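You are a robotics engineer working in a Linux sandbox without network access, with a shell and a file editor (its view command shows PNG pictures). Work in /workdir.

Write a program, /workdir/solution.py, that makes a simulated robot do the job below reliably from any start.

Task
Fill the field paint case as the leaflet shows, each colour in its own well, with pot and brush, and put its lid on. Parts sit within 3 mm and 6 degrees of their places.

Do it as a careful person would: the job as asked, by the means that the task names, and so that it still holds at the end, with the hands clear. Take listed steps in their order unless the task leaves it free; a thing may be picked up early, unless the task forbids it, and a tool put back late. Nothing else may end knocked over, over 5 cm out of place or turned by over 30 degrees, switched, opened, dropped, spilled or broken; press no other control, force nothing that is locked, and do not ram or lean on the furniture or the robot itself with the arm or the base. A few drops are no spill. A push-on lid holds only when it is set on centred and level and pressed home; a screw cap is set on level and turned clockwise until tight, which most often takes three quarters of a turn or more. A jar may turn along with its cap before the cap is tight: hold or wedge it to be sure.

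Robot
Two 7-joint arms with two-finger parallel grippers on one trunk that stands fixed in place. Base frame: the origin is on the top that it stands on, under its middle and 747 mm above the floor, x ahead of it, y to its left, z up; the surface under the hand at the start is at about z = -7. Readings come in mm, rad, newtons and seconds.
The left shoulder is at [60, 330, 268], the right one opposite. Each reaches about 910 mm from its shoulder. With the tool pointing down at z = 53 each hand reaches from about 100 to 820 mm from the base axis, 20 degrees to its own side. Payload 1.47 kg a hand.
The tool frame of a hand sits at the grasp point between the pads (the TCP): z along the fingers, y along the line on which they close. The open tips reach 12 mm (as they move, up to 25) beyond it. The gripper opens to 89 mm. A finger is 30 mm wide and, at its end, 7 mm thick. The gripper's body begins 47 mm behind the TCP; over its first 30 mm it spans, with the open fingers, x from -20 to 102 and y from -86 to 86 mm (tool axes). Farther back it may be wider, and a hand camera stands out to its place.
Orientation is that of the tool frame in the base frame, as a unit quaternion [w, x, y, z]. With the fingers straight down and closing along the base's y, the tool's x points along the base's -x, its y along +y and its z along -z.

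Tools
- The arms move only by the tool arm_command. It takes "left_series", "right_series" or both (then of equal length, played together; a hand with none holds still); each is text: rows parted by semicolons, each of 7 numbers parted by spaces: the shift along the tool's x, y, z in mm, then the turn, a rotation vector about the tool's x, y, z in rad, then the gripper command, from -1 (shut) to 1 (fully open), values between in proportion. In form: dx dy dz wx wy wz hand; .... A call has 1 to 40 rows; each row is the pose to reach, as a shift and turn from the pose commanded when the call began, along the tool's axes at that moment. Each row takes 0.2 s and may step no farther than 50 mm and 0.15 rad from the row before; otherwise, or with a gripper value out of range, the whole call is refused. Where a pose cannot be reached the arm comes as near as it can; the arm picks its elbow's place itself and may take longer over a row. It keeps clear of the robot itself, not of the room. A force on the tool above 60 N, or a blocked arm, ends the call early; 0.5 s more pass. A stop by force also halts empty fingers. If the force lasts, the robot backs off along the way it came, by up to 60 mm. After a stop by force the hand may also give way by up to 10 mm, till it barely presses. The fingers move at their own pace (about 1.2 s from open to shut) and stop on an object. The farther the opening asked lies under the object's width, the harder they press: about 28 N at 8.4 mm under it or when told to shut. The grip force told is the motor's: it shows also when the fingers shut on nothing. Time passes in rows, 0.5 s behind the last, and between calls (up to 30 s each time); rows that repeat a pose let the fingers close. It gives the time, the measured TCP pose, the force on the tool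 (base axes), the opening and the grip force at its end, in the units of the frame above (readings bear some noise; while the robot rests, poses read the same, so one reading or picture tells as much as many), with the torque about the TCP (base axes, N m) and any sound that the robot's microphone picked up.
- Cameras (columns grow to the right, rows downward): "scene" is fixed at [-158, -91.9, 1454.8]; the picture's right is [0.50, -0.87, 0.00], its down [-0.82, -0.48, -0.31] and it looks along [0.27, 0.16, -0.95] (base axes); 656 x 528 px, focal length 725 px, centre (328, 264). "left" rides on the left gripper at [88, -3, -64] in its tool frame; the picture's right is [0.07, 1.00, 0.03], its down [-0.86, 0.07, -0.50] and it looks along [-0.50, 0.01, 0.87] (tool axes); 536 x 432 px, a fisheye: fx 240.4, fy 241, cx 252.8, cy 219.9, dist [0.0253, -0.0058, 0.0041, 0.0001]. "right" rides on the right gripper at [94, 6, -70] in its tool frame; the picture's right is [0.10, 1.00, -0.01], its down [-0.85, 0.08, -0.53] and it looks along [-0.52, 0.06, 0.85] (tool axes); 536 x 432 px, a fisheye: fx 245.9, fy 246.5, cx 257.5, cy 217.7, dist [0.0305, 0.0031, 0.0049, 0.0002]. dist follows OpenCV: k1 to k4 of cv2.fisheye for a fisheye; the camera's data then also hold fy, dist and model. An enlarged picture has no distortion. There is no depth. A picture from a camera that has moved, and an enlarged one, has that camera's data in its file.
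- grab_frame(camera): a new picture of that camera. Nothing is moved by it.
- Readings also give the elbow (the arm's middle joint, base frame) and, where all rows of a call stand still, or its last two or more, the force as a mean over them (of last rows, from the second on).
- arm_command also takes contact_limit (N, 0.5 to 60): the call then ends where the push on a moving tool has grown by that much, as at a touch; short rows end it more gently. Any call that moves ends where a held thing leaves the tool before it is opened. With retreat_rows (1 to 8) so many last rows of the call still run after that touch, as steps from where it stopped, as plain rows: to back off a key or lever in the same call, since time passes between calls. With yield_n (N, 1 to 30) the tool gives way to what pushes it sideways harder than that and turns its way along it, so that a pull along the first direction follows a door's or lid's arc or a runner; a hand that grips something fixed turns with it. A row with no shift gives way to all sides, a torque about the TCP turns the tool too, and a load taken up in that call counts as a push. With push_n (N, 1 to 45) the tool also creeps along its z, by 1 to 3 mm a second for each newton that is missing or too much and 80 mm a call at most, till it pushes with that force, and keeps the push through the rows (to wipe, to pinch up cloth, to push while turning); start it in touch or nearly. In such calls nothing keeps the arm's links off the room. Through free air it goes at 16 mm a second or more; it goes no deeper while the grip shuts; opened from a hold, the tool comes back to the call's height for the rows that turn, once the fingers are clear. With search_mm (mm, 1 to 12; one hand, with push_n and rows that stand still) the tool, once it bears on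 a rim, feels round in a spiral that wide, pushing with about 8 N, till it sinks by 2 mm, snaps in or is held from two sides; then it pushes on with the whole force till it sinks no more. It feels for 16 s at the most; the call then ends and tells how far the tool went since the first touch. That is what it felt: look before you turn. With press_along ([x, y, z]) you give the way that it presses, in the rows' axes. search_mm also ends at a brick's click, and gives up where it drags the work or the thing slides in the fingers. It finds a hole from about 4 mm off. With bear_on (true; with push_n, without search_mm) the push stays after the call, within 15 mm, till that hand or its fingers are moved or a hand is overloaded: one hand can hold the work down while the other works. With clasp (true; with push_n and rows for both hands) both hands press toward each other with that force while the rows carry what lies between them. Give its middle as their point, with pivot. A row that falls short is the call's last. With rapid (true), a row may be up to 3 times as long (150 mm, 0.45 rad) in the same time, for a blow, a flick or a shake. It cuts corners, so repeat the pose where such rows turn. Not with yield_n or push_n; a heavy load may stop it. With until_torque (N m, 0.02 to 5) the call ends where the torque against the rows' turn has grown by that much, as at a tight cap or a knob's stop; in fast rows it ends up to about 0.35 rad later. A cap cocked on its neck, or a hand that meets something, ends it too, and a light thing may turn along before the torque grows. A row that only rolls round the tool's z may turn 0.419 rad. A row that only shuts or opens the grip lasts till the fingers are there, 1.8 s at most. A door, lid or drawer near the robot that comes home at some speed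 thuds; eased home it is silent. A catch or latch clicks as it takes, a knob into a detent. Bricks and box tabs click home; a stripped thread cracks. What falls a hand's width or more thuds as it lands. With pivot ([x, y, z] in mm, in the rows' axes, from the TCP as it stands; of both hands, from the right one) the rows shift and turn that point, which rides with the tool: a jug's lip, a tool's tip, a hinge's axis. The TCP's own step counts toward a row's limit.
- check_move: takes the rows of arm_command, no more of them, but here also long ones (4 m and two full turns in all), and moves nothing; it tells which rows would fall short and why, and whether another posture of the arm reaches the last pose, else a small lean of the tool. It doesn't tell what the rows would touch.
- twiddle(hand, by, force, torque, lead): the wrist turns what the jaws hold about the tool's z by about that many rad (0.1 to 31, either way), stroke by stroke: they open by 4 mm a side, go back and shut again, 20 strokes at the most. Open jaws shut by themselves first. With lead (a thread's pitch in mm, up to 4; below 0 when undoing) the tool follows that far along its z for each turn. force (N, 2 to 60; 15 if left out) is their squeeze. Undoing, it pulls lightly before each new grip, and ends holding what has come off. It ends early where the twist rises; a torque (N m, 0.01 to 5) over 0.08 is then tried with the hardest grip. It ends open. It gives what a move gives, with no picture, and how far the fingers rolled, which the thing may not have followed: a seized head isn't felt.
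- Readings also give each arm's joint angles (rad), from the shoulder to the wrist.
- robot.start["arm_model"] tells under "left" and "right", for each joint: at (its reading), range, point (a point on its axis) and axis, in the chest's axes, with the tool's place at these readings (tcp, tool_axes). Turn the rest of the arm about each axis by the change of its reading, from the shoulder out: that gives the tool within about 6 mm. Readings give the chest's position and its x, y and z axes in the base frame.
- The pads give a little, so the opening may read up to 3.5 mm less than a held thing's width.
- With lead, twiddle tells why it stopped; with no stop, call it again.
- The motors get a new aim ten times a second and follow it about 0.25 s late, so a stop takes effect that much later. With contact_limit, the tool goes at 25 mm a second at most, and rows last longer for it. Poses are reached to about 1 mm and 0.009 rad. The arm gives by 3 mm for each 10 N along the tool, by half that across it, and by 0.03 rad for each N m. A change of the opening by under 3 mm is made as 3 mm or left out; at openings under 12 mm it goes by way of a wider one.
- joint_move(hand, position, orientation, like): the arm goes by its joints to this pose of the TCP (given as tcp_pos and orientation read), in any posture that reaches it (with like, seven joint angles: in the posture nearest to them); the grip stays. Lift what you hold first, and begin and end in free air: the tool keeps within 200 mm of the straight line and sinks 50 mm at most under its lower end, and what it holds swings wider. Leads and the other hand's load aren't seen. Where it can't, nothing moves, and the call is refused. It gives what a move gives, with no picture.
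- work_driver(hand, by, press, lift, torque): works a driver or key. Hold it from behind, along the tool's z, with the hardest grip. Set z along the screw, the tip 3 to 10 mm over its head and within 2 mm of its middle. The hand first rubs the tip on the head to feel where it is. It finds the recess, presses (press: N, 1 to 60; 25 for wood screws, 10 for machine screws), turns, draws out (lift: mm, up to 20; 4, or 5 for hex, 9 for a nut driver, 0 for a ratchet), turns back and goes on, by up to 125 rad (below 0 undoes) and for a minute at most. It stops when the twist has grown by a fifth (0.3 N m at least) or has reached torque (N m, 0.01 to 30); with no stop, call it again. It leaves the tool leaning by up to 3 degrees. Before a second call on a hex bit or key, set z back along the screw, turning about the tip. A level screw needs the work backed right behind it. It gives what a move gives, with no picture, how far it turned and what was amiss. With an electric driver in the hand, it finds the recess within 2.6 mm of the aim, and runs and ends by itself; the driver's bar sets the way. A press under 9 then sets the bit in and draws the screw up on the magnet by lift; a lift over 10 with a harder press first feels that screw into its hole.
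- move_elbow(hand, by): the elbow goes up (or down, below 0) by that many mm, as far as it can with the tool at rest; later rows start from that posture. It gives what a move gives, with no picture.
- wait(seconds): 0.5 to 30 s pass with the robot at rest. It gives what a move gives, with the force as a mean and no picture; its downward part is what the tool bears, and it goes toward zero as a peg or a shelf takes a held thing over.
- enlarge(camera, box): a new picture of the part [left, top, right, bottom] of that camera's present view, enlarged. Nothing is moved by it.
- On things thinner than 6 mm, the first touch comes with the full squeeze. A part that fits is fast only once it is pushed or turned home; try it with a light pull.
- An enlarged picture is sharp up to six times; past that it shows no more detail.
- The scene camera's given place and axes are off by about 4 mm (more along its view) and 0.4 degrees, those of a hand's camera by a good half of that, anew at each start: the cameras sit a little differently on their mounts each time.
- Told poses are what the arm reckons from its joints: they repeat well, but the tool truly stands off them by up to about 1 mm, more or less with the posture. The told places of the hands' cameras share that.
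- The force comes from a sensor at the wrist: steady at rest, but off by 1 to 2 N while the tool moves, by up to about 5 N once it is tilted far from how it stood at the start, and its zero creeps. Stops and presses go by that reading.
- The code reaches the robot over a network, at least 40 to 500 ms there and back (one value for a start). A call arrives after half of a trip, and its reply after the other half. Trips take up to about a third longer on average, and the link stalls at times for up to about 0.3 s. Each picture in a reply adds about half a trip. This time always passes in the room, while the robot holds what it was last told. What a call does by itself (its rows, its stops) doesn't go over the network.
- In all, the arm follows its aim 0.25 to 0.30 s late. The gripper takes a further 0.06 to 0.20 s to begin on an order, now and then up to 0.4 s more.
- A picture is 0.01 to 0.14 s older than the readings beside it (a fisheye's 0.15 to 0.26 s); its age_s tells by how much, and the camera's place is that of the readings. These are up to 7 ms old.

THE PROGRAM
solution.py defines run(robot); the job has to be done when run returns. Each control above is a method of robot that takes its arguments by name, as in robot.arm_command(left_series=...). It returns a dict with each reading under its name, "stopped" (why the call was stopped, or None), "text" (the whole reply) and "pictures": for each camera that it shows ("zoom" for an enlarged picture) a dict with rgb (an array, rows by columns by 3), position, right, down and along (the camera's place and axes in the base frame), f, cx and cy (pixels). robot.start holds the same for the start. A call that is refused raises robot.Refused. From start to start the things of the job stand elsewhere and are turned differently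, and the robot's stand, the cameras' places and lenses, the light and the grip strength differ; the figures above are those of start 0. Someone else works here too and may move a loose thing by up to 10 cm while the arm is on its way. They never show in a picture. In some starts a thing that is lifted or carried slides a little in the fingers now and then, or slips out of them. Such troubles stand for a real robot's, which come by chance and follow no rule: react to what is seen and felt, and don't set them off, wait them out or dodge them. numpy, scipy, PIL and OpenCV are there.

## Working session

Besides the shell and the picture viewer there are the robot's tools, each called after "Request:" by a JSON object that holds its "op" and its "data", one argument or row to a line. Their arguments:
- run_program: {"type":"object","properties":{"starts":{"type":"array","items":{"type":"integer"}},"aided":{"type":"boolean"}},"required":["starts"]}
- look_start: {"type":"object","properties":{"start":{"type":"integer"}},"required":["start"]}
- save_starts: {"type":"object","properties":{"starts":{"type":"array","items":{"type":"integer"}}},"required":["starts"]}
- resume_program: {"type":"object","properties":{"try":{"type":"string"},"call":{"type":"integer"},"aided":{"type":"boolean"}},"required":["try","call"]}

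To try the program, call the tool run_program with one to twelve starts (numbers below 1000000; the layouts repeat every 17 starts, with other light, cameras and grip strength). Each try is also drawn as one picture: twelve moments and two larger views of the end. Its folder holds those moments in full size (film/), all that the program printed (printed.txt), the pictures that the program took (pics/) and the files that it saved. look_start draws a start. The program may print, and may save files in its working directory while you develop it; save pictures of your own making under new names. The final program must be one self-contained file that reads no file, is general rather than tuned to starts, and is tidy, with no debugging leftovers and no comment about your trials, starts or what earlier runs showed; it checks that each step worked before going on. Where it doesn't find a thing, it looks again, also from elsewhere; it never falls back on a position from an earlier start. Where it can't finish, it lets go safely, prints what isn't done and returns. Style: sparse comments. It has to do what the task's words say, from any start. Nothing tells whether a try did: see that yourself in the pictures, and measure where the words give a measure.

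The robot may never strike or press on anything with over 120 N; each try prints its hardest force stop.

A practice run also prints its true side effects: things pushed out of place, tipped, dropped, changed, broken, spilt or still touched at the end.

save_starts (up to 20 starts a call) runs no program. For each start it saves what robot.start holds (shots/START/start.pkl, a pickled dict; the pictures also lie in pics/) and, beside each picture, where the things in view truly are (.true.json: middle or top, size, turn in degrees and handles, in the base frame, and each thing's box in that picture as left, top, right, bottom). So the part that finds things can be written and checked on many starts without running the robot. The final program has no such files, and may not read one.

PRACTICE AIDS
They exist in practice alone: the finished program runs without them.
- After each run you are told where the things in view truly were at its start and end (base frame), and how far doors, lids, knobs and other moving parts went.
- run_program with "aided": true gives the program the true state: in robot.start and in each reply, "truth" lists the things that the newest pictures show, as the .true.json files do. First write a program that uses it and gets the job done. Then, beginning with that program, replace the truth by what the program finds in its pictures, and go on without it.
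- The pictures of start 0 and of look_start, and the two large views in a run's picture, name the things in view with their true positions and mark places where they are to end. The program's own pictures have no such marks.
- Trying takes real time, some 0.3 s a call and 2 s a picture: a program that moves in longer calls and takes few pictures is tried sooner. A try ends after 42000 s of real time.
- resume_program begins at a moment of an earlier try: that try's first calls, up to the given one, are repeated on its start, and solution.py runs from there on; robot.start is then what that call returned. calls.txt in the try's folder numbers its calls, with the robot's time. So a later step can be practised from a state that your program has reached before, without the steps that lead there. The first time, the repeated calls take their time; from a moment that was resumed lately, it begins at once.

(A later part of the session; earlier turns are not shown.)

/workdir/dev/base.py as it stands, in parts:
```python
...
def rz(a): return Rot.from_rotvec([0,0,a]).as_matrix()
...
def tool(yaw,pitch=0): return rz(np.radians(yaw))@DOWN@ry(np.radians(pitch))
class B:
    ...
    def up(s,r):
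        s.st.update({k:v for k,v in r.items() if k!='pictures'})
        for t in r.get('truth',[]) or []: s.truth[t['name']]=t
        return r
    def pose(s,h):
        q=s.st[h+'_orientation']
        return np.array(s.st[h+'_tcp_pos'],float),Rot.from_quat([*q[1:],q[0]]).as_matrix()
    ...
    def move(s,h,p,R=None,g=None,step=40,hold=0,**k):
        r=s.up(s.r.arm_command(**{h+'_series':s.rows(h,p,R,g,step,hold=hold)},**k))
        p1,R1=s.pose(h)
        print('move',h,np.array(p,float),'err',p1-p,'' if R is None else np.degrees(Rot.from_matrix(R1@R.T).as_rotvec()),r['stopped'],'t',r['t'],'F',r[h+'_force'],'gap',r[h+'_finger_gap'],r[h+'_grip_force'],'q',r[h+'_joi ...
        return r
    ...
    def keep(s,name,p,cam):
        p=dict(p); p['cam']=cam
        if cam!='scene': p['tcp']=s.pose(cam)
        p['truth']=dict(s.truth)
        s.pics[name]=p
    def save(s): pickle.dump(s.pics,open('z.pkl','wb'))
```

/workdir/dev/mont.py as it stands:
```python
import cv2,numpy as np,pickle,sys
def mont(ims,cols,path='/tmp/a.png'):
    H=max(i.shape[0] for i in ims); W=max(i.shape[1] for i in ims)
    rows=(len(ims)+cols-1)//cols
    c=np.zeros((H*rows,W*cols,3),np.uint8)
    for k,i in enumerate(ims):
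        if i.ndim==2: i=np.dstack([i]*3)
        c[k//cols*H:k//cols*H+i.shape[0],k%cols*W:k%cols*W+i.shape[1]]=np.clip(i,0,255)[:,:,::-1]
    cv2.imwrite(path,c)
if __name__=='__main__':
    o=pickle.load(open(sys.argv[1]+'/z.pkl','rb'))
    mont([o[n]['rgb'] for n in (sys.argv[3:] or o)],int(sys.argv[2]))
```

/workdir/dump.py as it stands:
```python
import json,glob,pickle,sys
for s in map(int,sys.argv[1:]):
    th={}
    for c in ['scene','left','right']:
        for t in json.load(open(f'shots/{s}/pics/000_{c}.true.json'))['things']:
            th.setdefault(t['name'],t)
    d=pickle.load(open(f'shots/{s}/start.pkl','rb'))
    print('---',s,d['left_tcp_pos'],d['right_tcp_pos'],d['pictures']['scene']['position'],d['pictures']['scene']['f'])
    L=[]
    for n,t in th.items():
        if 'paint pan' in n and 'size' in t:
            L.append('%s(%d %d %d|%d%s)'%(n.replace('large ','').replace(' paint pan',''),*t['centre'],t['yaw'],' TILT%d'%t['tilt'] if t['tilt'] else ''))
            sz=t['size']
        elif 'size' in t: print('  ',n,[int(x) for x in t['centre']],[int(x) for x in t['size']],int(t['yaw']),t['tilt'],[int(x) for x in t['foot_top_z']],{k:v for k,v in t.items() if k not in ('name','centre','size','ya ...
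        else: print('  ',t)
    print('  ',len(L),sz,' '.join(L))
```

View /tmp/a.png

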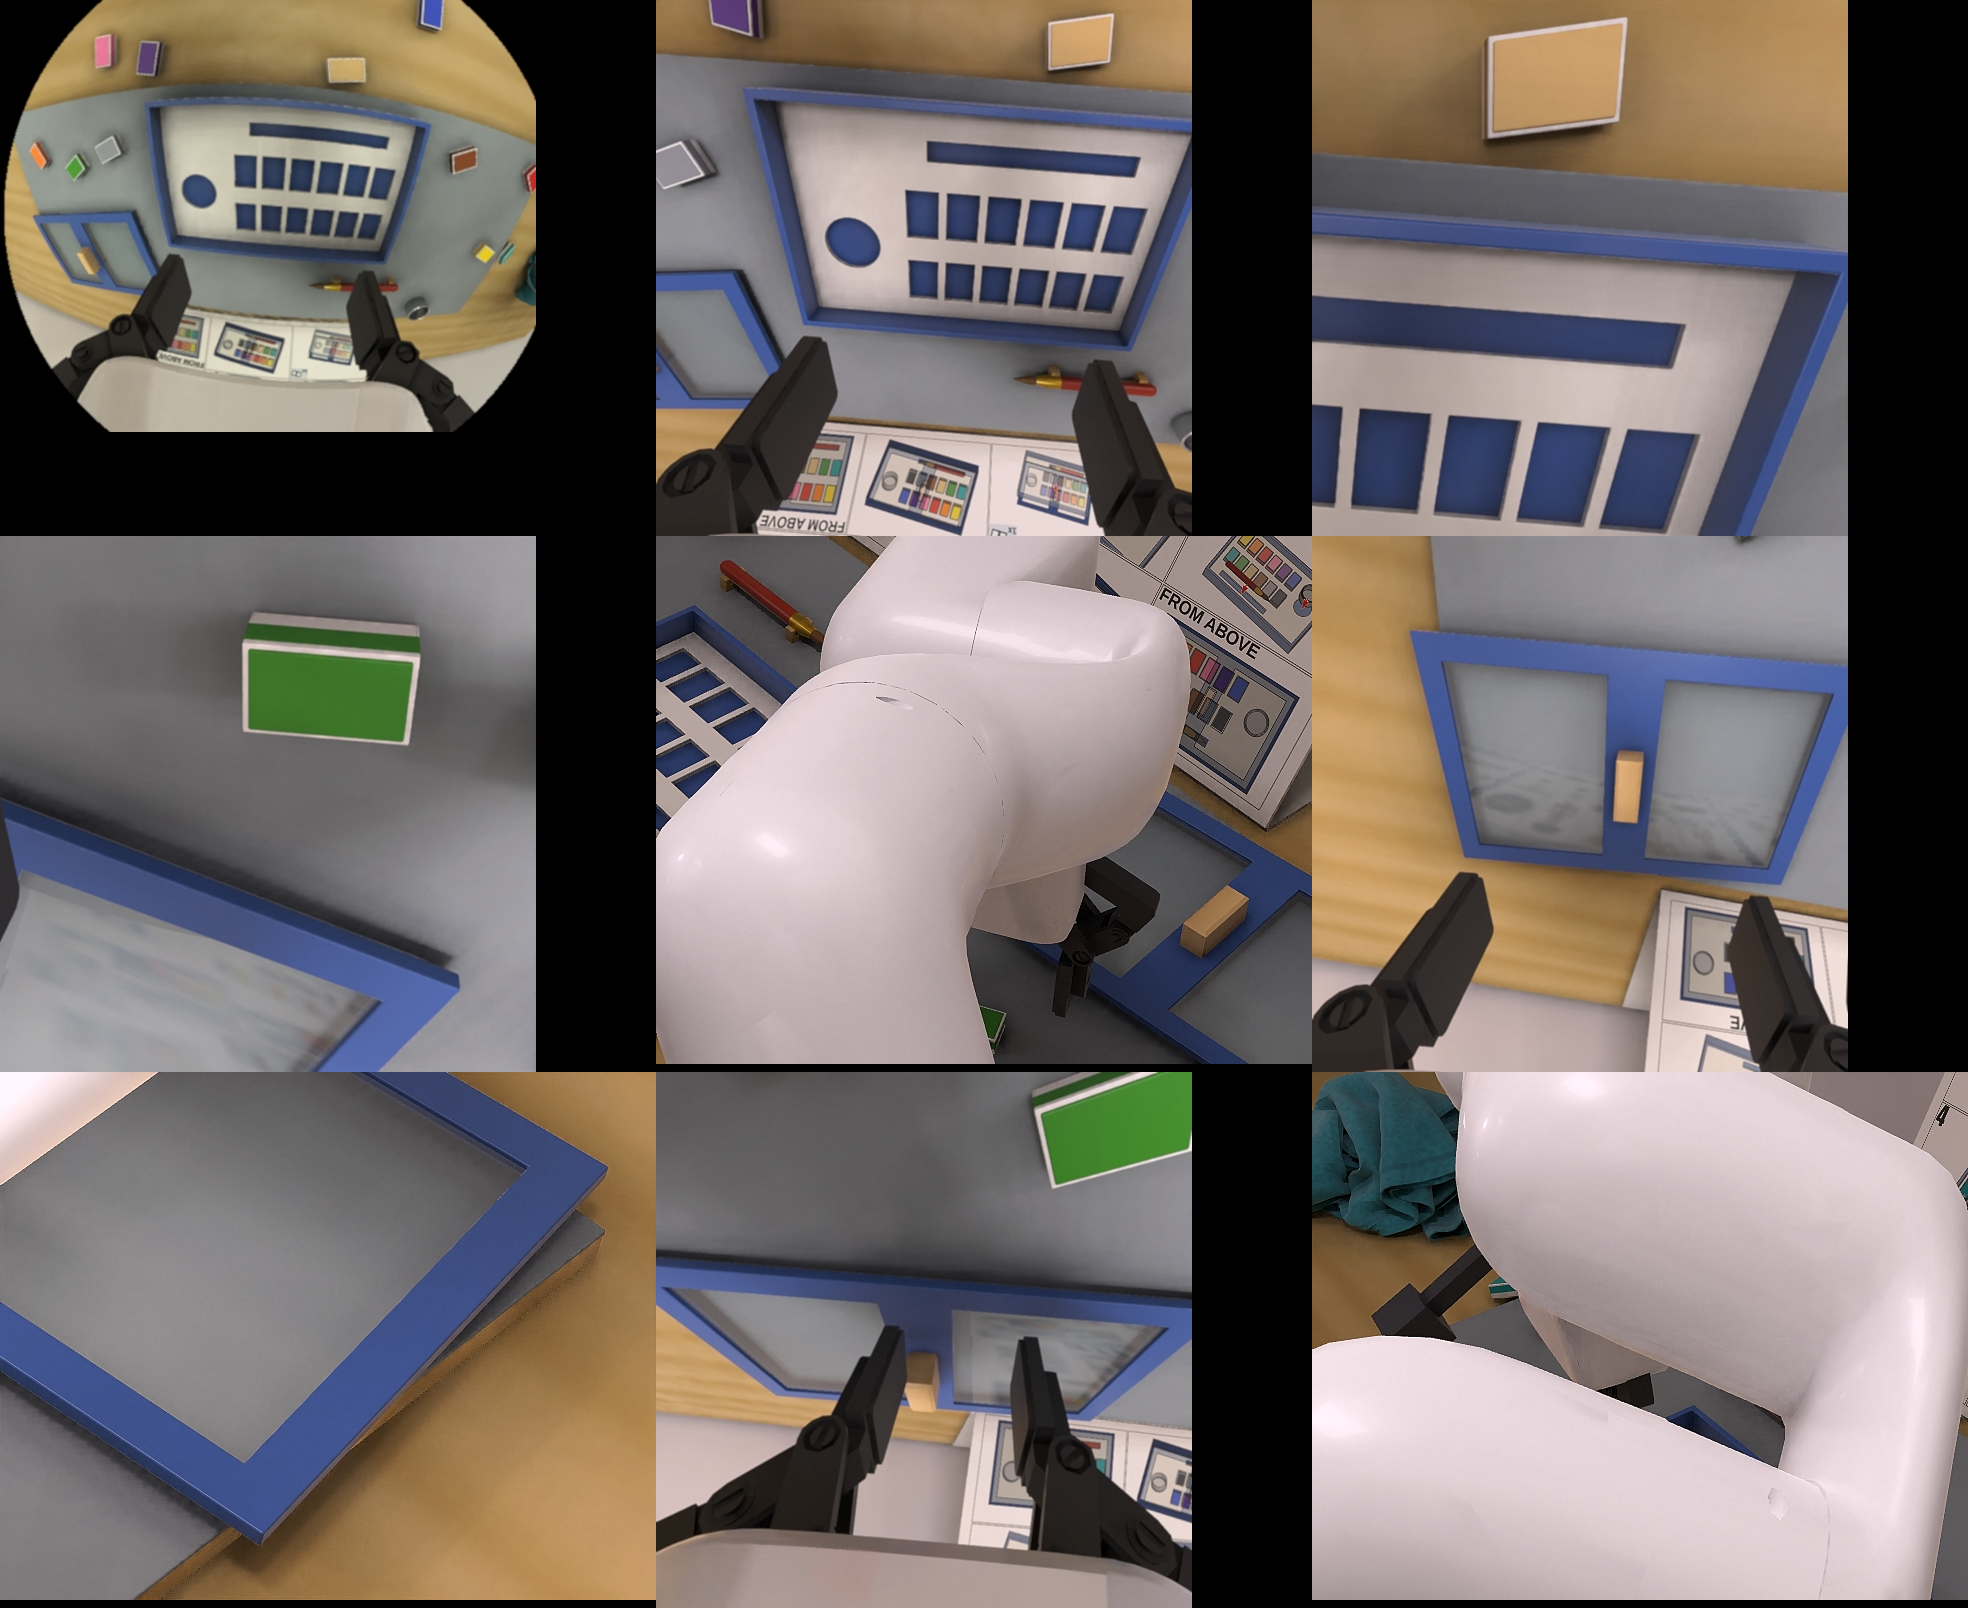

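```bash
cd /workdir; cat >> dev/base.py <<'E'
    def look(s,name,h,pts,margin=0.03):
        c=s.r.start['pictures'][h]; q=s.r.start[h+'_orientation']
        R0=Rot.from_quat([*q[1:],q[0]]).as_matrix(); p0=np.array(s.r.start[h+'_tcp_pos'])
        C=R0.T@np.array([c['right'],c['down'],c['along']]).T; t=R0.T@(c['position']-p0)
        p,R=s.pose(h); X=(np.array(pts,float)-(p+R@t))@(R@C); u=X[:,:2]/X[:,2:]
        lo,hi=u.min(0)-margin,u.max(0)+margin
        def fish(v):
            r=np.hypot(*v)+1e-9; th=np.arctan(r); k=c['dist']; td=th*(1+k[0]*th**2+k[1]*th**4+k[2]*th**6+k[3]*th**8)
            return np.array([c['cx'],c['cy']])+np.array([c['f'],c['fy']])*v*td/r
        a,b_,c_,d=[fish(np.array(v)) for v in ((lo[0],lo[1]),(hi[0],lo[1]),(hi[0],hi[1]),(lo[0],hi[1]))]
        box=[max(a[0],d[0],0),max(a[1],b_[1],0),min(b_[0],c_[0],536),min(c_[1],d[1],432)]
        r=s.up(s.r.enlarge(camera=h,box=[int(round(x)) for x in box])); z=r['pictures']['zoom']; s.keep(name,z,h)
        print('look',name,'want',lo,hi,'got',np.array([-z['cx'],-z['cy']])/z['f'],(536-np.array([z['cx'],z['cy']]))/z['f'],z['f'])
def boxpts(c,size,yaw):
    return np.array([np.array(c)+rz(np.radians(yaw))@(np.array(size)*[i,j,k]/2) for i in(-1,1) for j in(-1,1) for k in(-1,1)])
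E
cat dev/base.py > solution.py; cat >> solution.py <<'E'
def run(robot):
    b=B(robot)
    case=boxpts([326,-90,23],[246,155,26],-79)
    c=np.array([326,-90,0])
    for i,(d,yaw,pit) in enumerate([((0,0,130),11,0),((0,0,130),-50,0),((0,0,130),-110,0),((0,0,130),-169,0),((0,0,70),-169,0),((0,0,70),11,0),((60,0,120),11,25),((-50,0,100),11,-20)]):
        b.move('right',c+d,tool(yaw,pit),hold=1); b.look('case%d'%i,'right',case)
    b.move('right',[364,-342,70],tool(42),g=0.2)
    pan=boxpts([364,-342,15],[21,32,12],42)
    b.look('pan0','right',pan)
    b.move('right',[364,-342,50],tool(-20,-15),g=0.2)
    b.look('pan1','right',pan)
    b.move('right',[364,-342,50],tool(42,20),g=0.2)
    b.look('pan2','right',pan)
    for g in (1,0.5,0,-0.28,-0.7,-1):
        b.move('right',[440,-130,45],tool(11),g=g,hold=4)
        b.move('right',[440,-130,15],tool(11),step=2,contact_limit=4)
        r=b.up(robot.wait(seconds=0.5)); print(r['right_tcp_pos'],r['right_force'])
        b.up(robot.arm_command(right_series='0 0 -20 0 0 0 %f'%g))
    b.move('right',[440,-130,90],tool(11),g=0.1)
    b.move('right',[364,-342,90],tool(42))
    b.move('right',[364,-342,38],tool(42),contact_limit=10)
    b.move('right',[364,-342,38],tool(42),g=-0.5,hold=4)
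    b.look('held0','right',pan)
    b.move('right',[364,-342,90],tool(42))
    b.look('held1','right',pan+[0,0,52])
    b.move('right',[364,-342,38],tool(42),contact_limit=5)
    b.move('right',[364,-342,38],tool(42),g=0.3,hold=3)
    b.move('right',[364,-342,120],tool(42),g=1)
    lid=boxpts([517,-349,24],[246,155,29],108)
    for i,(d,yaw,pit) in enumerate([((0,0,130),18,0),((-20,-20,100),-60,0),((-60,0,90),18,-15)]):
        b.move('right',np.array([517,-349,0])+d,tool(yaw,pit),hold=1); b.look('lid%d'%i,'right',lid); b.look('knob%d'%i,'right',boxpts([517,-349,28],[60,60,20],108))
    b.move('right',[350,-330,200],tool(0))
    for i,(d,yaw,pit) in enumerate([((0,0,70),0,0),((0,0,70),-80,0),((-30,0,60),0,-20)]):
        b.move('left',np.array([464,165,0])+d,tool(yaw,pit),hold=1); b.look('pot%d'%i,'left',boxpts([464,165,19],[38,38,20],0))
    for i,(d,yaw,pit) in enumerate([((0,0,70),11,0),((0,0,70),-79,0),((-30,0,60),11,-20)]):
        b.move('left',np.array([436,37,0])+d,tool(yaw,pit),hold=1); b.look('brush%d'%i,'left',boxpts([436,37,21],[123,11,11],-79))
    for i,(d,yaw,pit) in enumerate([((0,0,130),11,0),((0,0,130),-50,0),((0,0,130),70,0),((0,0,130),130,0),((0,0,70),11,0),((60,0,120),11,25),((-50,0,100),11,-20)]):
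        b.move('left',c+d,tool(yaw,pit),hold=1); b.look('lcase%d'%i,'left',case)
    b.save()
E
```

```text
(no output)
```

Request:
{"op": "run_program", "data": {
  "starts": [13],
  "aided": true
}}

```text
start 13: the program ran to its end; ended at 146 s after 92 calls; force stops 1, the hardest at 77 N; side effects: none; picture: runs/005_start13/film.png
truly, at the start (base frame, mm): large yellow paint pan middle [340.0, 212.0, 15.0], turned -11.0 degrees; large orange paint pan middle [361.0, -422.0, 15.0], turned -48.0 degrees; large red paint pan middle [218.0, 215.0, 15.0], turned -30.0 degrees; large pink paint pan middle [229.0, -302.0, 5.0], turned -82.0 degrees; large purple paint pan middle [234.0, -244.0, 5.0], turned -90.0 degrees; large blue paint pan middle [124.0, -6.0, 5.0], turned 102.0 degrees; large teal paint pan middle [334.0, 278.0, 10.0], turned -136.0 degrees; large green paint pan middle [364.0, -342.0, 15.0], turned -138.0 degrees; large beige paint pan middle [210.0, -63.0, 5.0], turned -159.0 degrees; large brown paint pan middle [242.0, 83.0, 15.0], turned -144.0 degrees; large grey paint pan middle [331.0, -283.0, 15.0], turned 31.0 degrees; large black paint pan middle [188.0, 249.0, 5.0], turned -89.0 degrees; steel water pot middle [464.0, 165.0, 19.0], turned -179.0 degrees; red travel brush middle [436.0, 37.0, 21.0], turned -79.0 degrees; paint case lid middle [517.0, -349.0, 24.0], turned 108.0 degrees; field paint case middle [326.0, -90.0, 23.0], turned -79.0 degrees
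truly, at the end (base frame, mm): large yellow paint pan middle [340.0, 212.0, 15.0], turned -11.0 degrees; large orange paint pan middle [361.0, -422.0, 15.0], turned -48.0 degrees; large red paint pan middle [218.0, 215.0, 15.0], turned -30.0 degrees; large pink paint pan middle [229.0, -302.0, 5.0], turned -82.0 degrees; large purple paint pan middle [234.0, -244.0, 5.0], turned -90.0 degrees; large blue paint pan middle [124.0, -6.0, 5.0], turned 102.0 degrees; large teal paint pan middle [334.0, 279.0, 10.0], turned -134.0 degrees; large green paint pan middle [364.0, -343.0, 15.0], turned -138.0 degrees; large beige paint pan middle [210.0, -63.0, 5.0], turned -159.0 degrees; large brown paint pan middle [243.0, 83.0, 15.0], turned -144.0 degrees; large grey paint pan middle [332.0, -283.0, 15.0], turned 31.0 degrees; large black paint pan middle [188.0, 249.0, 5.0], turned -89.0 degrees; steel water pot middle [464.0, 165.0, 19.0], turned -179.0 degrees; red travel brush middle [436.0, 37.0, 20.0], turned -79.0 degrees; paint case lid middle [517.0, -350.0, 24.0], turned 108.0 degrees; field paint case middle [335.0, -49.0, 22.0], turned -67.0 degrees
] 1505.7
move left [436.  37.  70.] err [ 0.5 -0.5  0.7] [-0.03  0.34  0.14] None t 114.5 F [-0.1, 0.0, 0.1] gap 88.8 0.0 q [-0.564, 1.669, 1.747, 2.08, -1.566, 1.773, -1.438] []
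look brush0 want [-0.41  0.09] [0.55 0.33] got [-0.41 -0.27] [0.55 0.69] 559.2
move left [436.  37.  70.] err [-0.2  0.8  0.2] [ 0.16  0.02 -0.13] None t 118.6 F [0.2, -0.2, 0.1] gap 88.8 0.1 q [-0.569, 1.665, 1.744, 2.089, -1.567, 1.77, -3.009] []
look brush1 want [-0.06 -0.25] [0.15 0.57] got [-0.36 -0.24] [0.45 0.57] 661.2
move left [406.  37.  60.] err [ 0.  -0.8  0.2] [-0.09 -0.39  0.29] None t 122.6 F [0.2, -0.2, -0.2] gap 88.8 0.0 q [-0.562, 1.667, 1.695, 2.372, -1.888, 1.861, -1.215] []
look brush2 want [-0.42  0.19] [0.51 0.41] got [-0.42 -0.17] [0.51 0.76] 572.9
move left [326. -90. 130.] err [-0.4  0.5  0.6] [-0.14  0.22 -0.22] None t 125.2 F [0.1, 0.0, 0.1] gap 88.8 0.0 q [-0.115, 1.663, 1.906, 1.963, -1.525, 1.913, -1.112] []
look lcase0 want [-0.8  -0.51] [0.88 0.44] got [-0.8  -0.88] [0.89 0.8 ] 318.0
move left [326. -90. 130.] err [ 0.4  0.4 -0.5] [ 0.05  0.1  -0.05] None t 128.5 F [0.3, -0.2, 0.0] gap 88.8 0.0 q [-0.11, 1.672, 1.909, 1.958, -1.534, 1.923, -2.176] []
look lcase1 want [-0.54 -1.01] [0.91 0.6 ] got [-0.6  -1.01] [0.99 0.58] 337.4
move left [326. -90. 130.] err [ 0.4 -0.4  0. ] [-0.09 -0.07  0.05] None t 133.1 F [0.3, -0.1, -0.2] gap 88.8 0.0 q [-0.119, 1.644, 1.894, 1.962, -1.517, 1.895, -0.08] []
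look lcase2 want [-0.81 -1.02] [0.74 0.6 ] got [-0.84 -1.02] [0.76 0.58] 334.3
move left [326. -90. 130.] err [-0.1  0.   0.2] [ 0.    0.   -0.05] None t 136.3 F [0.3, -0.2, 0.1] gap 88.8 0.0 q [-0.122, 1.632, 1.885, 1.962, -1.506, 1.885, 0.965] []
look lcase3 want [-0.53 -1.01] [0.91 0.6 ] got [-0.59 -1.01] [0.99 0.57] 338.8
move left [326. -90.  70.] err [-0.1  0.3  0. ] [ 0.14 -0.22 -0.09] None t 141.0 F [0.3, -0.4, 0.3] gap 88.8 0.2 q [-0.159, 1.716, 1.777, 2.011, -1.618, 1.82, -1.119] []
look lcase4 want [-1.23 -0.51] [1.41 0.72] got [-1.22 -1.2 ] [1.41 1.43] 204.1
move left [386. -90. 120.] err [0.4 0.3 0.1] [-0.17  0.18 -0.03] None t 143.4 F [0.4, -0.2, 0.3] gap 88.8 0.1 q [-0.131, 1.712, 1.887, 1.581, -1.258, 1.841, -1.412] []
look lcase5 want [-0.62 -0.59] [0.87 0.44] got [-0.61 -0.81] [0.87 0.67] 362.3
move left [276. -90. 100.] err [43.7  0.3  7.5] [-3.35 17.71  0.39] None t 145.6 F [0.5, 0.0, 0.1] gap 88.8 0.0 q [-0.145, 1.587, 1.803, 2.007, -1.517, 1.806, -1.082] []
look lcase6 want [-0.94 -0.48] [1.03 0.52] got [-0.93 -0.96] [1.03 1.  ] 273.6
```

```bash
cd /workdir; grep -v "^look" runs/005_start13/printed.txt | head -52 | cut -c1-220
```

```text
move right [326. -90. 130.] err [ 0.2  0.3 -0.2] [-0.09 -0.24  0.02] None t 2.2 F [-0.2, -0.1, 0.0] gap 88.8 0.1 q [0.77, -0.223, -0.033, 2.585, -0.016, 0.778, -2.587] []
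move right [326. -90. 130.] err [-0.3 -0.4 -0.1] [ 0.1  -0.05 -0.16] None t 5.4 F [-0.2, 0.3, -0.3] gap 88.8 0.2 q [0.644, -0.227, 0.089, 2.587, 0.031, 0.78, -1.557] []
move right [326. -90. 130.] err [-0.1 -0.2  0.2] [-0.1   0.35  0.21] None t 8.7 F [-0.2, 0.0, -0.3] gap 88.8 0.0 q [0.522, -0.225, 0.211, 2.58, 0.07, 0.791, -0.546] []
move right [326. -90. 130.] err [ 0.4  0.8 -0.3] [-0.01  0.11  0.14] None t 11.9 F [-0.3, -0.2, -0.3] gap 88.8 0.0 q [0.398, -0.234, 0.337, 2.58, 0.11, 0.785, 0.456] []
move right [326. -90.  70.] err [-0.2 -0.4  0.8] [ 0.14 -0.22 -0.33] None t 13.9 F [-0.1, 0.0, -0.4] gap 88.8 0.1 q [0.38, -0.079, 0.36, 2.646, 0.052, 0.564, 0.508] []
move right [326. -90.  70.] err [ 0.5  0.  -0.9] [-0.13  0.1   0.14] None t 20.2 F [-0.3, -0.1, -0.2] gap 88.8 0.1 q [-0.717, -0.576, 1.508, 2.578, 0.848, 0.81, 3.061] []
move right [386. -90. 120.] err [ 0.  -0.4  0.5] [-0.01 -0.06  0.05] None t 22.7 F [-0.1, 0.3, -0.4] gap 88.8 0.0 q [-1.457, -0.726, 1.803, 1.988, 0.719, 1.541, 2.958] []
move right [276. -90. 100.] err [9.1 0.5 2. ] [-0.72  3.66 -0.34] None t 25.3 F [-0.3, -0.2, -0.1] gap 88.8 0.0 q [-0.244, -1.101, 1.332, 2.798, 1.211, 0.925, 3.058] []
move right [ 364. -342.   70.] err [-78.1 247.9  30.7] [  7.36 -14.63 -30.43] None t 27.5 F [-0.4, 0.0, -0.3] gap 52.9 0.0 q [-0.244, -1.096, 1.326, 2.808, 1.215, 0.92, 3.033] []
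move right [ 364. -342.   50.] err [-78.  247.9  50.7] [-0.08 -1.19 31.36] None t 29.1 F [-0.3, 0.0, -0.2] gap 52.9 0.0 q [-0.244, -1.096, 1.326, 2.808, 1.215, 0.92, 3.033] []
move right [ 364. -342.   50.] err [ 1.3  0.3 -0.5] [0.24 0.61 0.44] None t 32.2 F [0.1, -0.1, -0.5] gap 52.9 0.1 q [-1.504, -0.51, 1.649, 2.573, 0.394, 0.878, 2.171] []
move right [ 440. -130.   45.] err [ 0.3 -0.2  0.8] [-0.21 -0.25 -0.22] None t 35.7 F [-0.6, -0.5, 2.3] gap 89.9 0.7 q [-1.405, -0.625, 1.899, 2.335, 0.88, 0.794, 2.815] []
move right [ 440. -130.   15.] err [ 0.1  0.1 30.1] [ 0.25 -0.21  0.02] stopped in row 3 (right hand): the force on the tool changed by as much as was asked; the commanded pose now lies on the row's line, as far along as
[440.5, -130.4, 45.6] [-1.8, -0.7, 2.3]
move right [ 440. -130.   45.] err [0.9 5.2 7.4] [1.47 0.26 0.71] None t 42.1 F [-7.8, 3.6, 18.0] gap 70.4 7.8 q [-1.403, -0.606, 1.885, 2.325, 0.881, 0.817, 2.794] []
move right [ 440. -130.   15.] err [ 1.4  5.2 38. ] [1.92 0.42 0.95] stopped in row 3 (right hand): the force on the tool changed by as much as was asked; the commanded pose now lies on the row's line, as far along as th
[441.3, -123.7, 53.1] [-1.6, 2.1, 3.4]
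move right [ 440. -130.   45.] err [ 1.3  6.9 11.3] [1.8  0.4  0.71] None t 48.4 F [-10.4, 6.1, 28.4] gap 48.8 8.7 q [-1.393, -0.606, 1.869, 2.321, 0.885, 0.829, 2.793] []
move right [ 440. -130.   15.] err [ 1.4  7.5 42.2] [2.49 0.47 0.71] stopped in row 3 (right hand): the force on the tool changed by as much as was asked; the commanded pose now lies on the row's line, as far along as th
[441.4, -122.6, 57.2] [-2.1, -0.1, 5.0]
move right [ 440. -130.   45.] err [ 0.8  3.9 14.4] [1.23 0.35 0.48] stopped in row 5 (right hand): the held thing left the tool; the commanded pose is now the measured one t 55.0 F [-3.5, -0.3, 6.4] gap 32.4 1.5 q [-1.3
move right [ 440. -130.   15.] err [ 1.2  5.  44.7] [ 1.16 -0.12  0.25] stopped in row 2 (right hand): the force on the tool changed by as much as was asked; the commanded pose now lies on the row's line, as far along as
[440.4, -125.9, 59.7] [-0.1, 0.2, -0.4]
move right [ 440. -130.   45.] err [-0.3  4.5 14.9] [0.63 0.64 0.82] stopped in row 3 (right hand): the force on the tool passed its limit at 77 N (the readings are from after the stop); the commanded pose is now the mea
move right [ 440. -130.   15.] err [-0.4  3.2 45.9] [0.63 0.64 0.71] stopped in row 2 (right hand): the force on the tool changed by as much as was asked; the commanded pose now lies on the row's line, as far along as th
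[439.4, -126.0, 60.8] [-2.0, -1.4, 4.0]
move right [ 440. -130.   45.] err [ 2.5  1.6 13.9] [ 0.35 -0.08 -0.09] None t 65.6 F [-13.2, 0.4, 35.7] gap 0.0 14.9 q [-1.365, -0.641, 1.836, 2.321, 0.883, 0.848, 2.808] []
move right [ 440. -130.   15.] err [ 2.2  0.5 44.8] [-0.12  0.1  -0.22] stopped in row 2 (right hand): the force on the tool changed by as much as was asked; the commanded pose now lies on the row's line, as far along as
[442.2, -129.5, 59.9] [1.2, 0.7, 2.5]
move right [ 440. -130.   90.] err [-0.3 -0.4 -0.1] [-0.11 -0.01 -0.22] None t 71.0 F [-0.2, 0.0, -0.5] gap 48.3 0.2 q [-1.257, -0.618, 1.698, 2.321, 0.81, 0.915, 2.852] []
move right [ 364. -342.   90.] err [ 2.1  0.5 -0.5] [ 0.23 -0.28  0.2 ] None t 73.9 F [0.0, -0.1, -0.2] gap 48.3 0.2 q [-0.962, -0.511, 1.0, 2.768, 0.635, 0.773, 1.894] []
move right [ 364. -342.   38.] err [-0.3 -0.4  0.3] [-0.26  0.02  0.2 ] None t 76.8 F [-0.1, 0.2, -0.1] gap 48.3 0.1 q [-1.129, -0.278, 1.211, 2.812, 0.559, 0.497, 1.97] []
move right [ 364. -342.   38.] err [-0.1  0.3  0.6] [ 0.39  0.27 -0.31] None t 78.7 F [-1.3, 0.2, 2.3] gap 32.0 18.8 q [-1.129, -0.274, 1.203, 2.808, 0.564, 0.508, 1.969] []
move right [ 364. -342.   90.] err [-0.2 -0.1 -1.2] [-0.02 -0.25 -0.06] None t 81.3 F [0.0, 0.0, -0.6] gap 32.0 18.1 q [-0.963, -0.525, 1.007, 2.775, 0.648, 0.775, 1.89] []
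move right [ 364. -342.   38.] err [-0.7 -0.8  0.8] [-0.07 -0.15  0.09] None t 84.8 F [-1.3, 0.6, 2.7] gap 32.0 18.0 q [-1.131, -0.288, 1.213, 2.813, 0.585, 0.501, 1.951] []
move right [ 364. -342.   38.] err [-0.1  0.3 -1.3] [-0.34  0.24  0.09] None t 86.5 F [-0.2, 0.0, -0.5] gap 57.3 0.0 q [-1.155, -0.276, 1.241, 2.81, 0.56, 0.494, 1.974] []
move right [ 364. -342.  120.] err [0.5 0.  0.8] [ 0.04 -0.11 -0.06] None t 88.0 F [-0.1, 0.1, -0.4] gap 88.8 0.1 q [-0.916, -0.616, 0.908, 2.735, 0.613, 0.915, 1.895] []
move right [ 517. -349.  130.] err [ 0.2 -0.1 -0.8] [0.21 0.15 0.06] None t 89.9 F [0.1, 0.4, -0.5] gap 88.8 0.1 q [-1.937, -0.33, 1.845, 2.215, 0.422, 0.883, 2.471] []
move right [ 497. -369.  100.] err [1.  3.6 1.1] [-0.13  0.47  8.56] None t 94.0 F [-0.1, 0.3, -0.3] gap 88.8 0.0 q [-1.937, -1.723, 1.288, 2.196, 1.522, 1.89, 3.058] []
move right [ 457. -349.   90.] err [-0.3  0.1 -0.6] [ 0.25 -0.2  -0.21] None t 98.0 F [-0.1, -0.2, -0.4] gap 88.8 0.2 q [-1.644, -1.641, 1.374, 2.58, 1.705, 1.686, 1.784] []
move right [ 350. -330.  200.] err [0.3 0.4 0.9] [-0.11 -0.11  0.  ] None t 100.8 F [0.2, 0.0, -0.2] gap 88.8 0.0 q [-1.566, -1.627, 0.942, 2.536, 1.063, 1.957, 2.096] []
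move left [464. 165.  70.] err [ 0.4  0.5 -0.2] [ 0.    0.   -0.23] None t 103.5 F [0.1, -0.2, 0.1] gap 88.8 0.1 q [1.098, 0.206, -0.705, 2.358, 0.225, 0.637, -2.923] []
move left [464. 165.  70.] err [-1.4 -1.  -0.5] [ 0.09 -0.07 11.35] None t 107.7 F [0.4, -0.2, 0.1] gap 88.8 0.1 q [-0.955, 1.613, 1.719, 2.241, -1.515, 1.716, -3.054] []
move left [434. 165.  60.] err [0.9 0.8 0. ] [-0.09 -0.15 -0.13] None t 111.9 F [0.2, -0.3, -0.1] gap 88.8 0.1 q [-1.134, 1.656, 1.651, 2.611, -1.894, 1.644, -1.702] []
move left [436.  37.  70.] err [ 0.5 -0.5  0.7] [-0.03  0.34  0.14] None t 114.5 F [-0.1, 0.0, 0.1] gap 88.8 0.0 q [-0.564, 1.669, 1.747, 2.08, -1.566, 1.773, -1.438] []
move left [436.  37.  70.] err [-0.2  0.8  0.2] [ 0.16  0.02 -0.13] None t 118.6 F [0.2, -0.2, 0.1] gap 88.8 0.1 q [-0.569, 1.665, 1.744, 2.089, -1.567, 1.77, -3.009] []
move left [406.  37.  60.] err [ 0.  -0.8  0.2] [-0.09 -0.39  0.29] None t 122.6 F [0.2, -0.2, -0.2] gap 88.8 0.0 q [-0.562, 1.667, 1.695, 2.372, -1.888, 1.861, -1.215] []
move left [326. -90. 130.] err [-0.4  0.5  0.6] [-0.14  0.22 -0.22] None t 125.2 F [0.1, 0.0, 0.1] gap 88.8 0.0 q [-0.115, 1.663, 1.906, 1.963, -1.525, 1.913, -1.112] []
move left [326. -90. 130.] err [ 0.4  0.4 -0.5] [ 0.05  0.1  -0.05] None t 128.5 F [0.3, -0.2, 0.0] gap 88.8 0.0 q [-0.11, 1.672, 1.909, 1.958, -1.534, 1.923, -2.176] []
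move left [326. -90. 130.] err [ 0.4 -0.4  0. ] [-0.09 -0.07  0.05] None t 133.1 F [0.3, -0.1, -0.2] gap 88.8 0.0 q [-0.119, 1.644, 1.894, 1.962, -1.517, 1.895, -0.08] []
move left [326. -90. 130.] err [-0.1  0.   0.2] [ 0.    0.   -0.05] None t 136.3 F [0.3, -0.2, 0.1] gap 88.8 0.0 q [-0.122, 1.632, 1.885, 1.962, -1.506, 1.885, 0.965] []
move left [326. -90.  70.] err [-0.1  0.3  0. ] [ 0.14 -0.22 -0.09] None t 141.0 F [0.3, -0.4, 0.3] gap 88.8 0.2 q [-0.159, 1.716, 1.777, 2.011, -1.618, 1.82, -1.119] []
```

View /workdir/runs/005_start13/film.png

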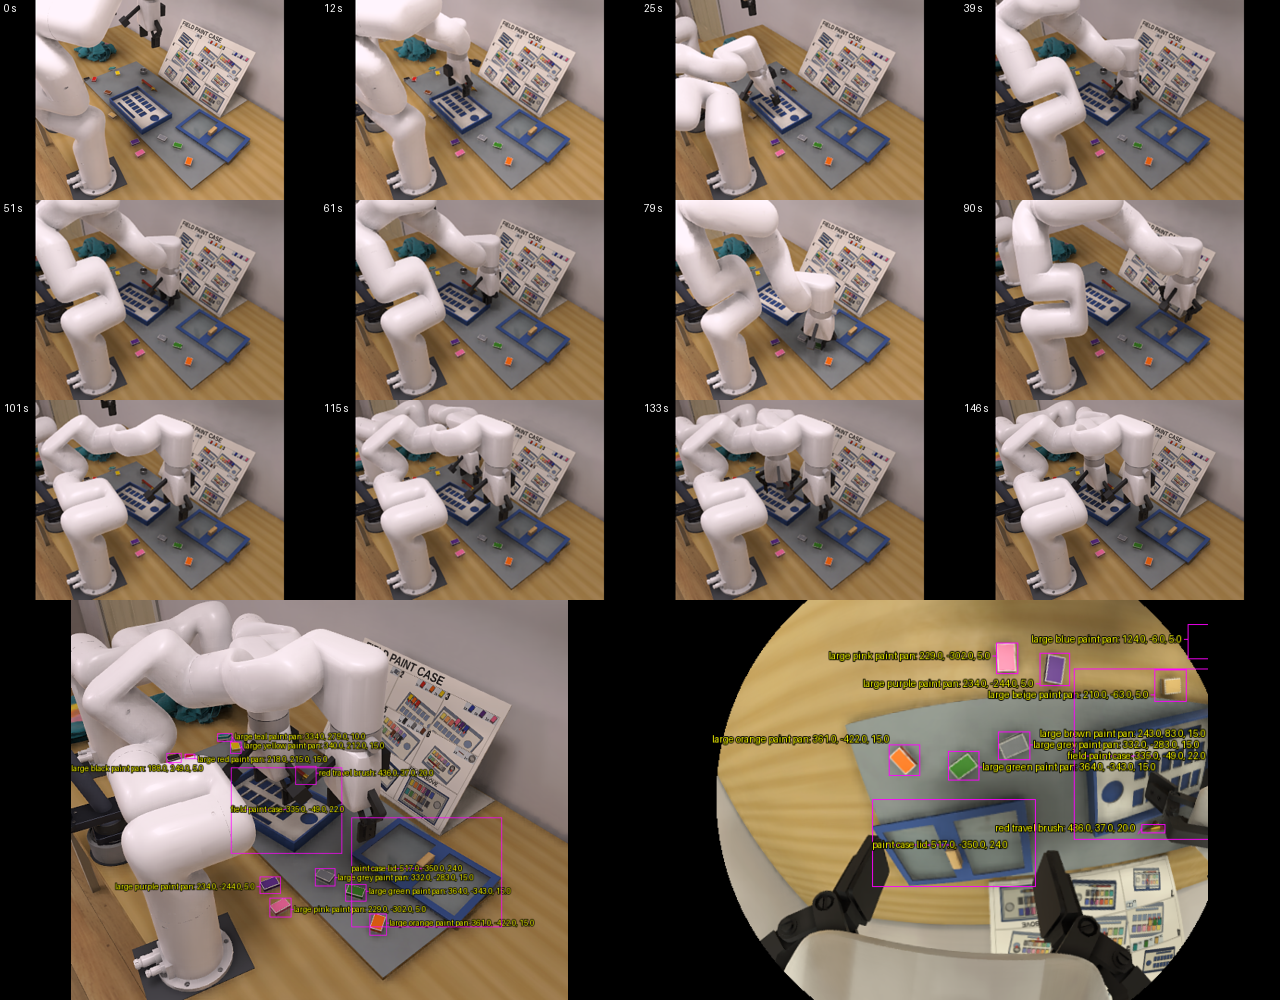

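```bash
cd /workdir; grep -o "stopped in row.* t " runs/005_start13/printed.txt | sort | uniq | cut -c1-330; python3 dev/mont.py runs/005_start13 3 pan2 held0 held1 knob1 knob2 pot0 pot2 brush0 brush1
```

```text
stopped in row 2 (right hand): the force on the tool changed by as much as was asked; the commanded pose now lies on the row's line, as far along as the tool got t 
stopped in row 3 (right hand): the force on the tool changed by as much as was asked; the commanded pose now lies on the row's line, as far along as the tool got t 
stopped in row 3 (right hand): the force on the tool passed its limit at 77 N (the readings are from after the stop); the commanded pose is now the measured one t 
stopped in row 5 (right hand): the held thing left the tool; the commanded pose is now the measured one t 
```

View /tmp/a.png

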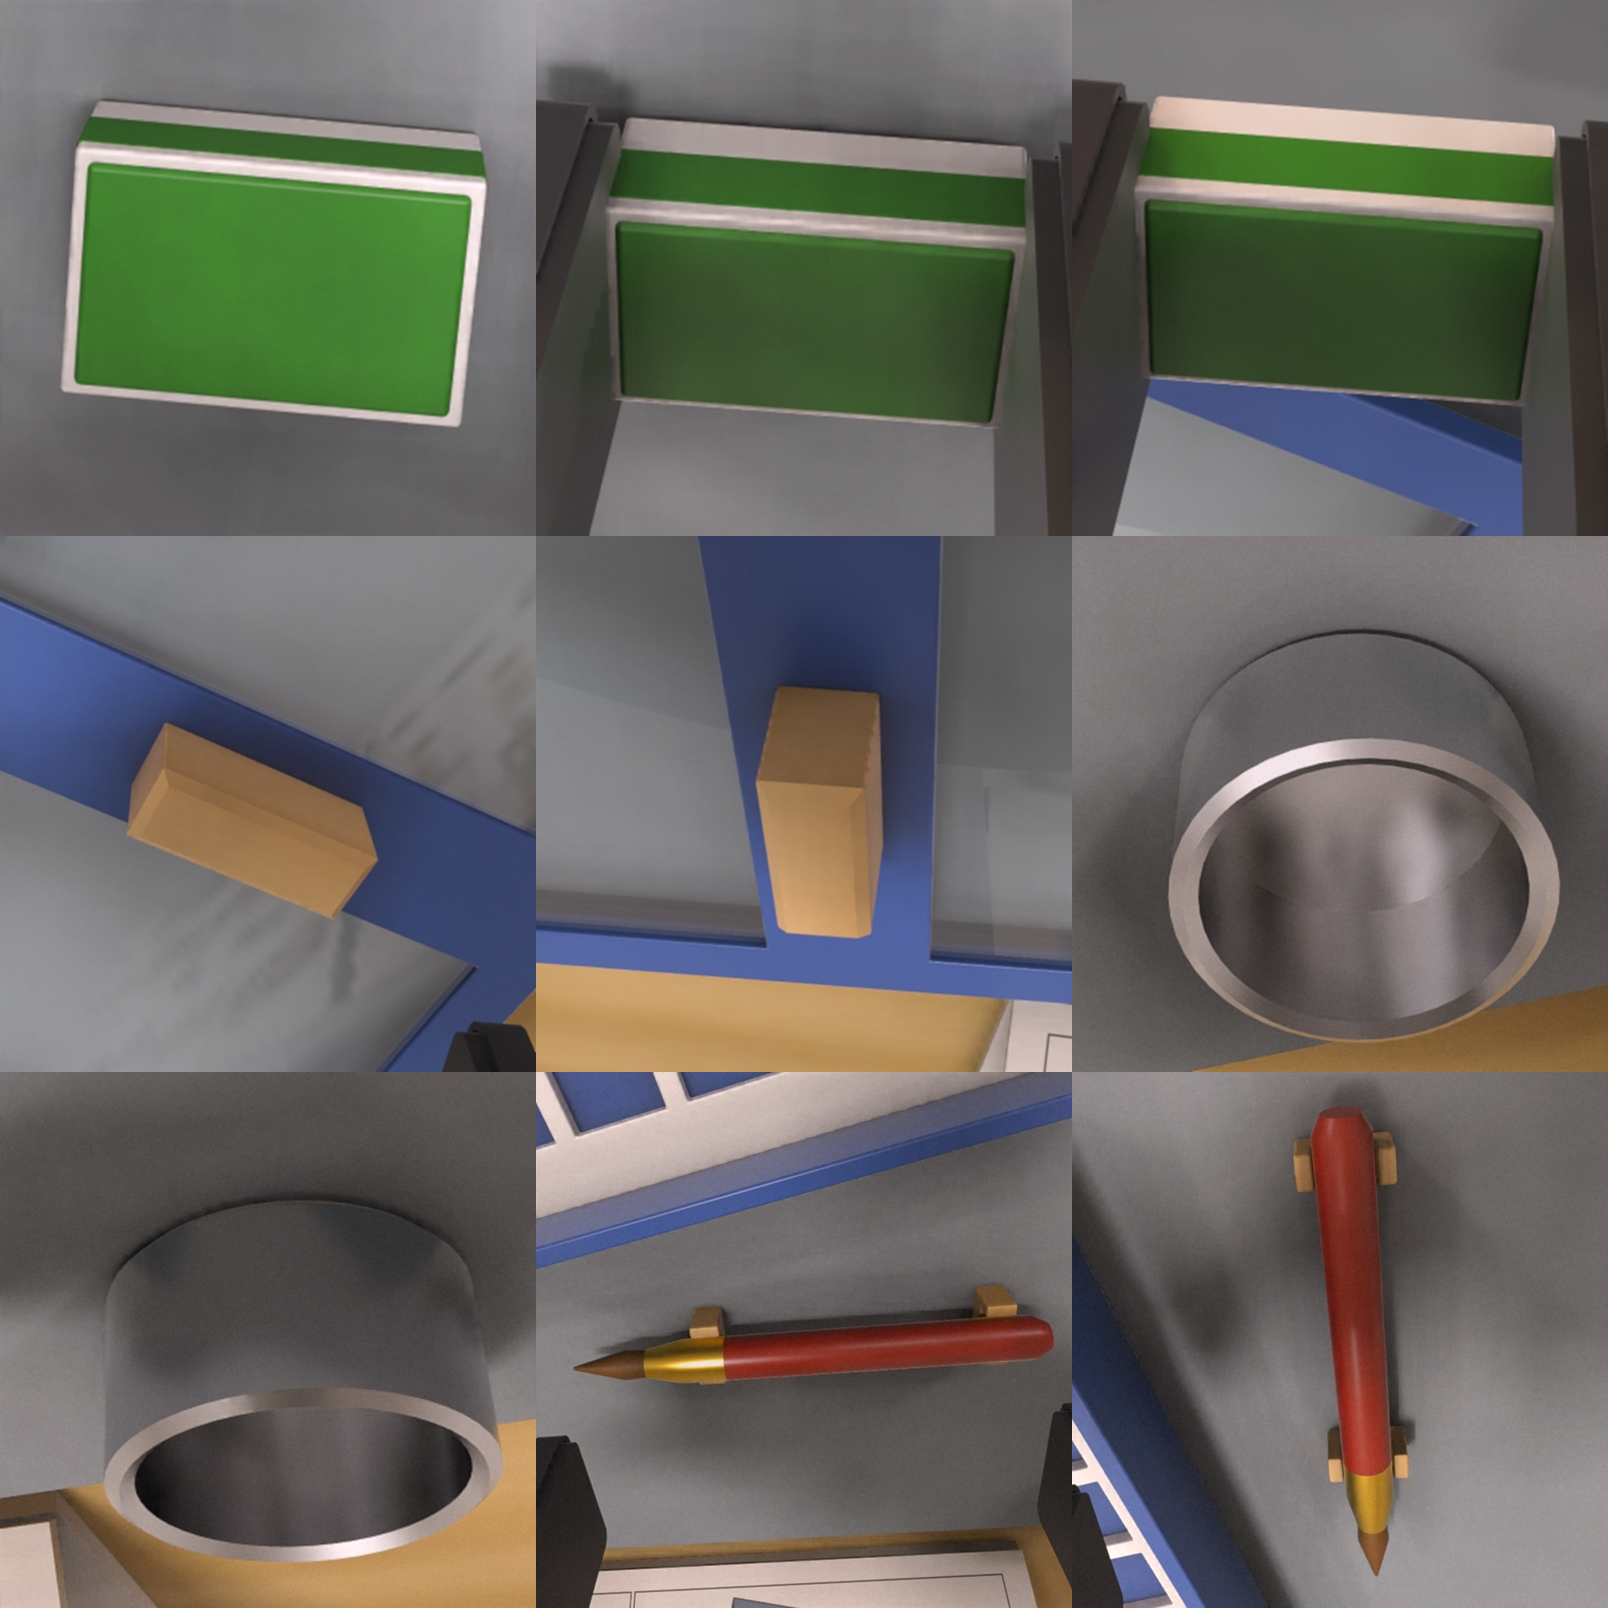

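```bash
cd /workdir
cat > dev/rect.py <<'E'
import sys; sys.path.insert(0,'/workdir/dev')
from base import *; from mont import mont
def proj(p,X):
    d=(X-p['position'])@np.array([p['right'],p['down'],p['along']]).T
    return d[...,:2]/d[...,2:]*p['f']+[p['cx'],p['cy']]
def rect(p,o,ex,ey,w,h,k):
    u,v=np.meshgrid((np.arange(int(w*k))+.5)/k-w/2,(np.arange(int(h*k))+.5)/k-h/2)
    q=(proj(p,np.array(o)+u[...,None]*ex+v[...,None]*ey)-0.5).astype(np.float32)
    return cv2.remap(p['rgb'],q[...,0],q[...,1],cv2.INTER_CUBIC)
if __name__=='__main__':
    o=pickle.load(open('runs/005_start13/z.pkl','rb'))
    R=rz(np.radians(-79))
    for n in ('case0','case3'):
        im=rect(o[n],[326,-90,16],R[:,0],-R[:,1],290,200,4).astype(float)
        m=((im[...,2]-im[...,0])/(im.sum(2)+10)>0.08).astype(np.uint8)
        k,l,st,c=cv2.connectedComponentsWithStats(m)
        print(n)
        for s,cc in zip(st[1:],c[1:]):
            if s[4]>2000: print(np.array([(cc[0]+.5)/4-145,100-(cc[1]+.5)/4]),s[2:4]/4)
    R=rz(np.radians(108-180))
    im=rect(o['lid0'],[517,-349,20],R[:,0],-R[:,1],290,200,4).astype(float)
    m=((im[...,2]-im[...,0])/(im.sum(2)+10)>0.08).astype(np.uint8)
    for mm in (m,1-m):
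        k,l,st,c=cv2.connectedComponentsWithStats(mm)
        for s,cc in zip(st[1:],c[1:]):
            if s[4]>2000: print(np.array([(cc[0]+.5)/4-145,100-(cc[1]+.5)/4]),s[2:4]/4)
E
python3 dev/rect.py
```

```text
case0
[ 0.22 29.79] [274.   175.75]
[-97.53  41.12] [19.25 29.5 ]
[-71.13  40.97] [19.5 29. ]
[-44.77  40.85] [19.75 29.25]
[-18.34  40.64] [20.   29.25]
[34.33 40.51] [19.75 29.5 ]
[ 7.95 40.56] [19.75 29.  ]
[82.86 14.76] [36.  35.5]
[-97.64  -8.66] [19.75 30.75]
[-71.31  -8.85] [20.   30.75]
[-44.97  -9.08] [20.25 30.5 ]
[-18.55  -9.18] [20.25 30.25]
[ 7.8  -9.26] [20.  30.5]
[34.   -9.42] [20.25 30.25]
[-32.44 -49.3 ] [123.75  11.5 ]
case3
[  0.07 -29.13] [273. 175.]
[-96.17  39.63] [19.   31.25]
[-69.89  39.67] [19.25 31.25]
[-43.69  39.71] [20.   31.25]
[-17.6  39.6] [20.25 31.  ]
[ 8.81 39.49] [20.25 31.25]
[33.68 38.78] [18.5 29. ]
[84.45 13.31] [35. 36.]
[-96.39 -10.04] [19.25 30.75]
[-70.16 -10.24] [19.5 30.5]
[-43.97 -10.22] [19.5  30.25]
[-17.58 -10.1 ] [19.75 30.  ]
[  8.65 -10.16] [19.75 30.25]
[ 34.92 -10.5 ] [19.75 30.  ]
[-32.11 -50.74] [122.75   9.5 ]
[-1.6  -0.78] [242.25 155.  ]
[2.18 1.31] [290. 200.]
[-61.38  -0.45] [ 91.25 124.  ]
[60.21 -1.64] [ 90.75 123.75]
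[0.01 6.17] [19.  54.5]
```

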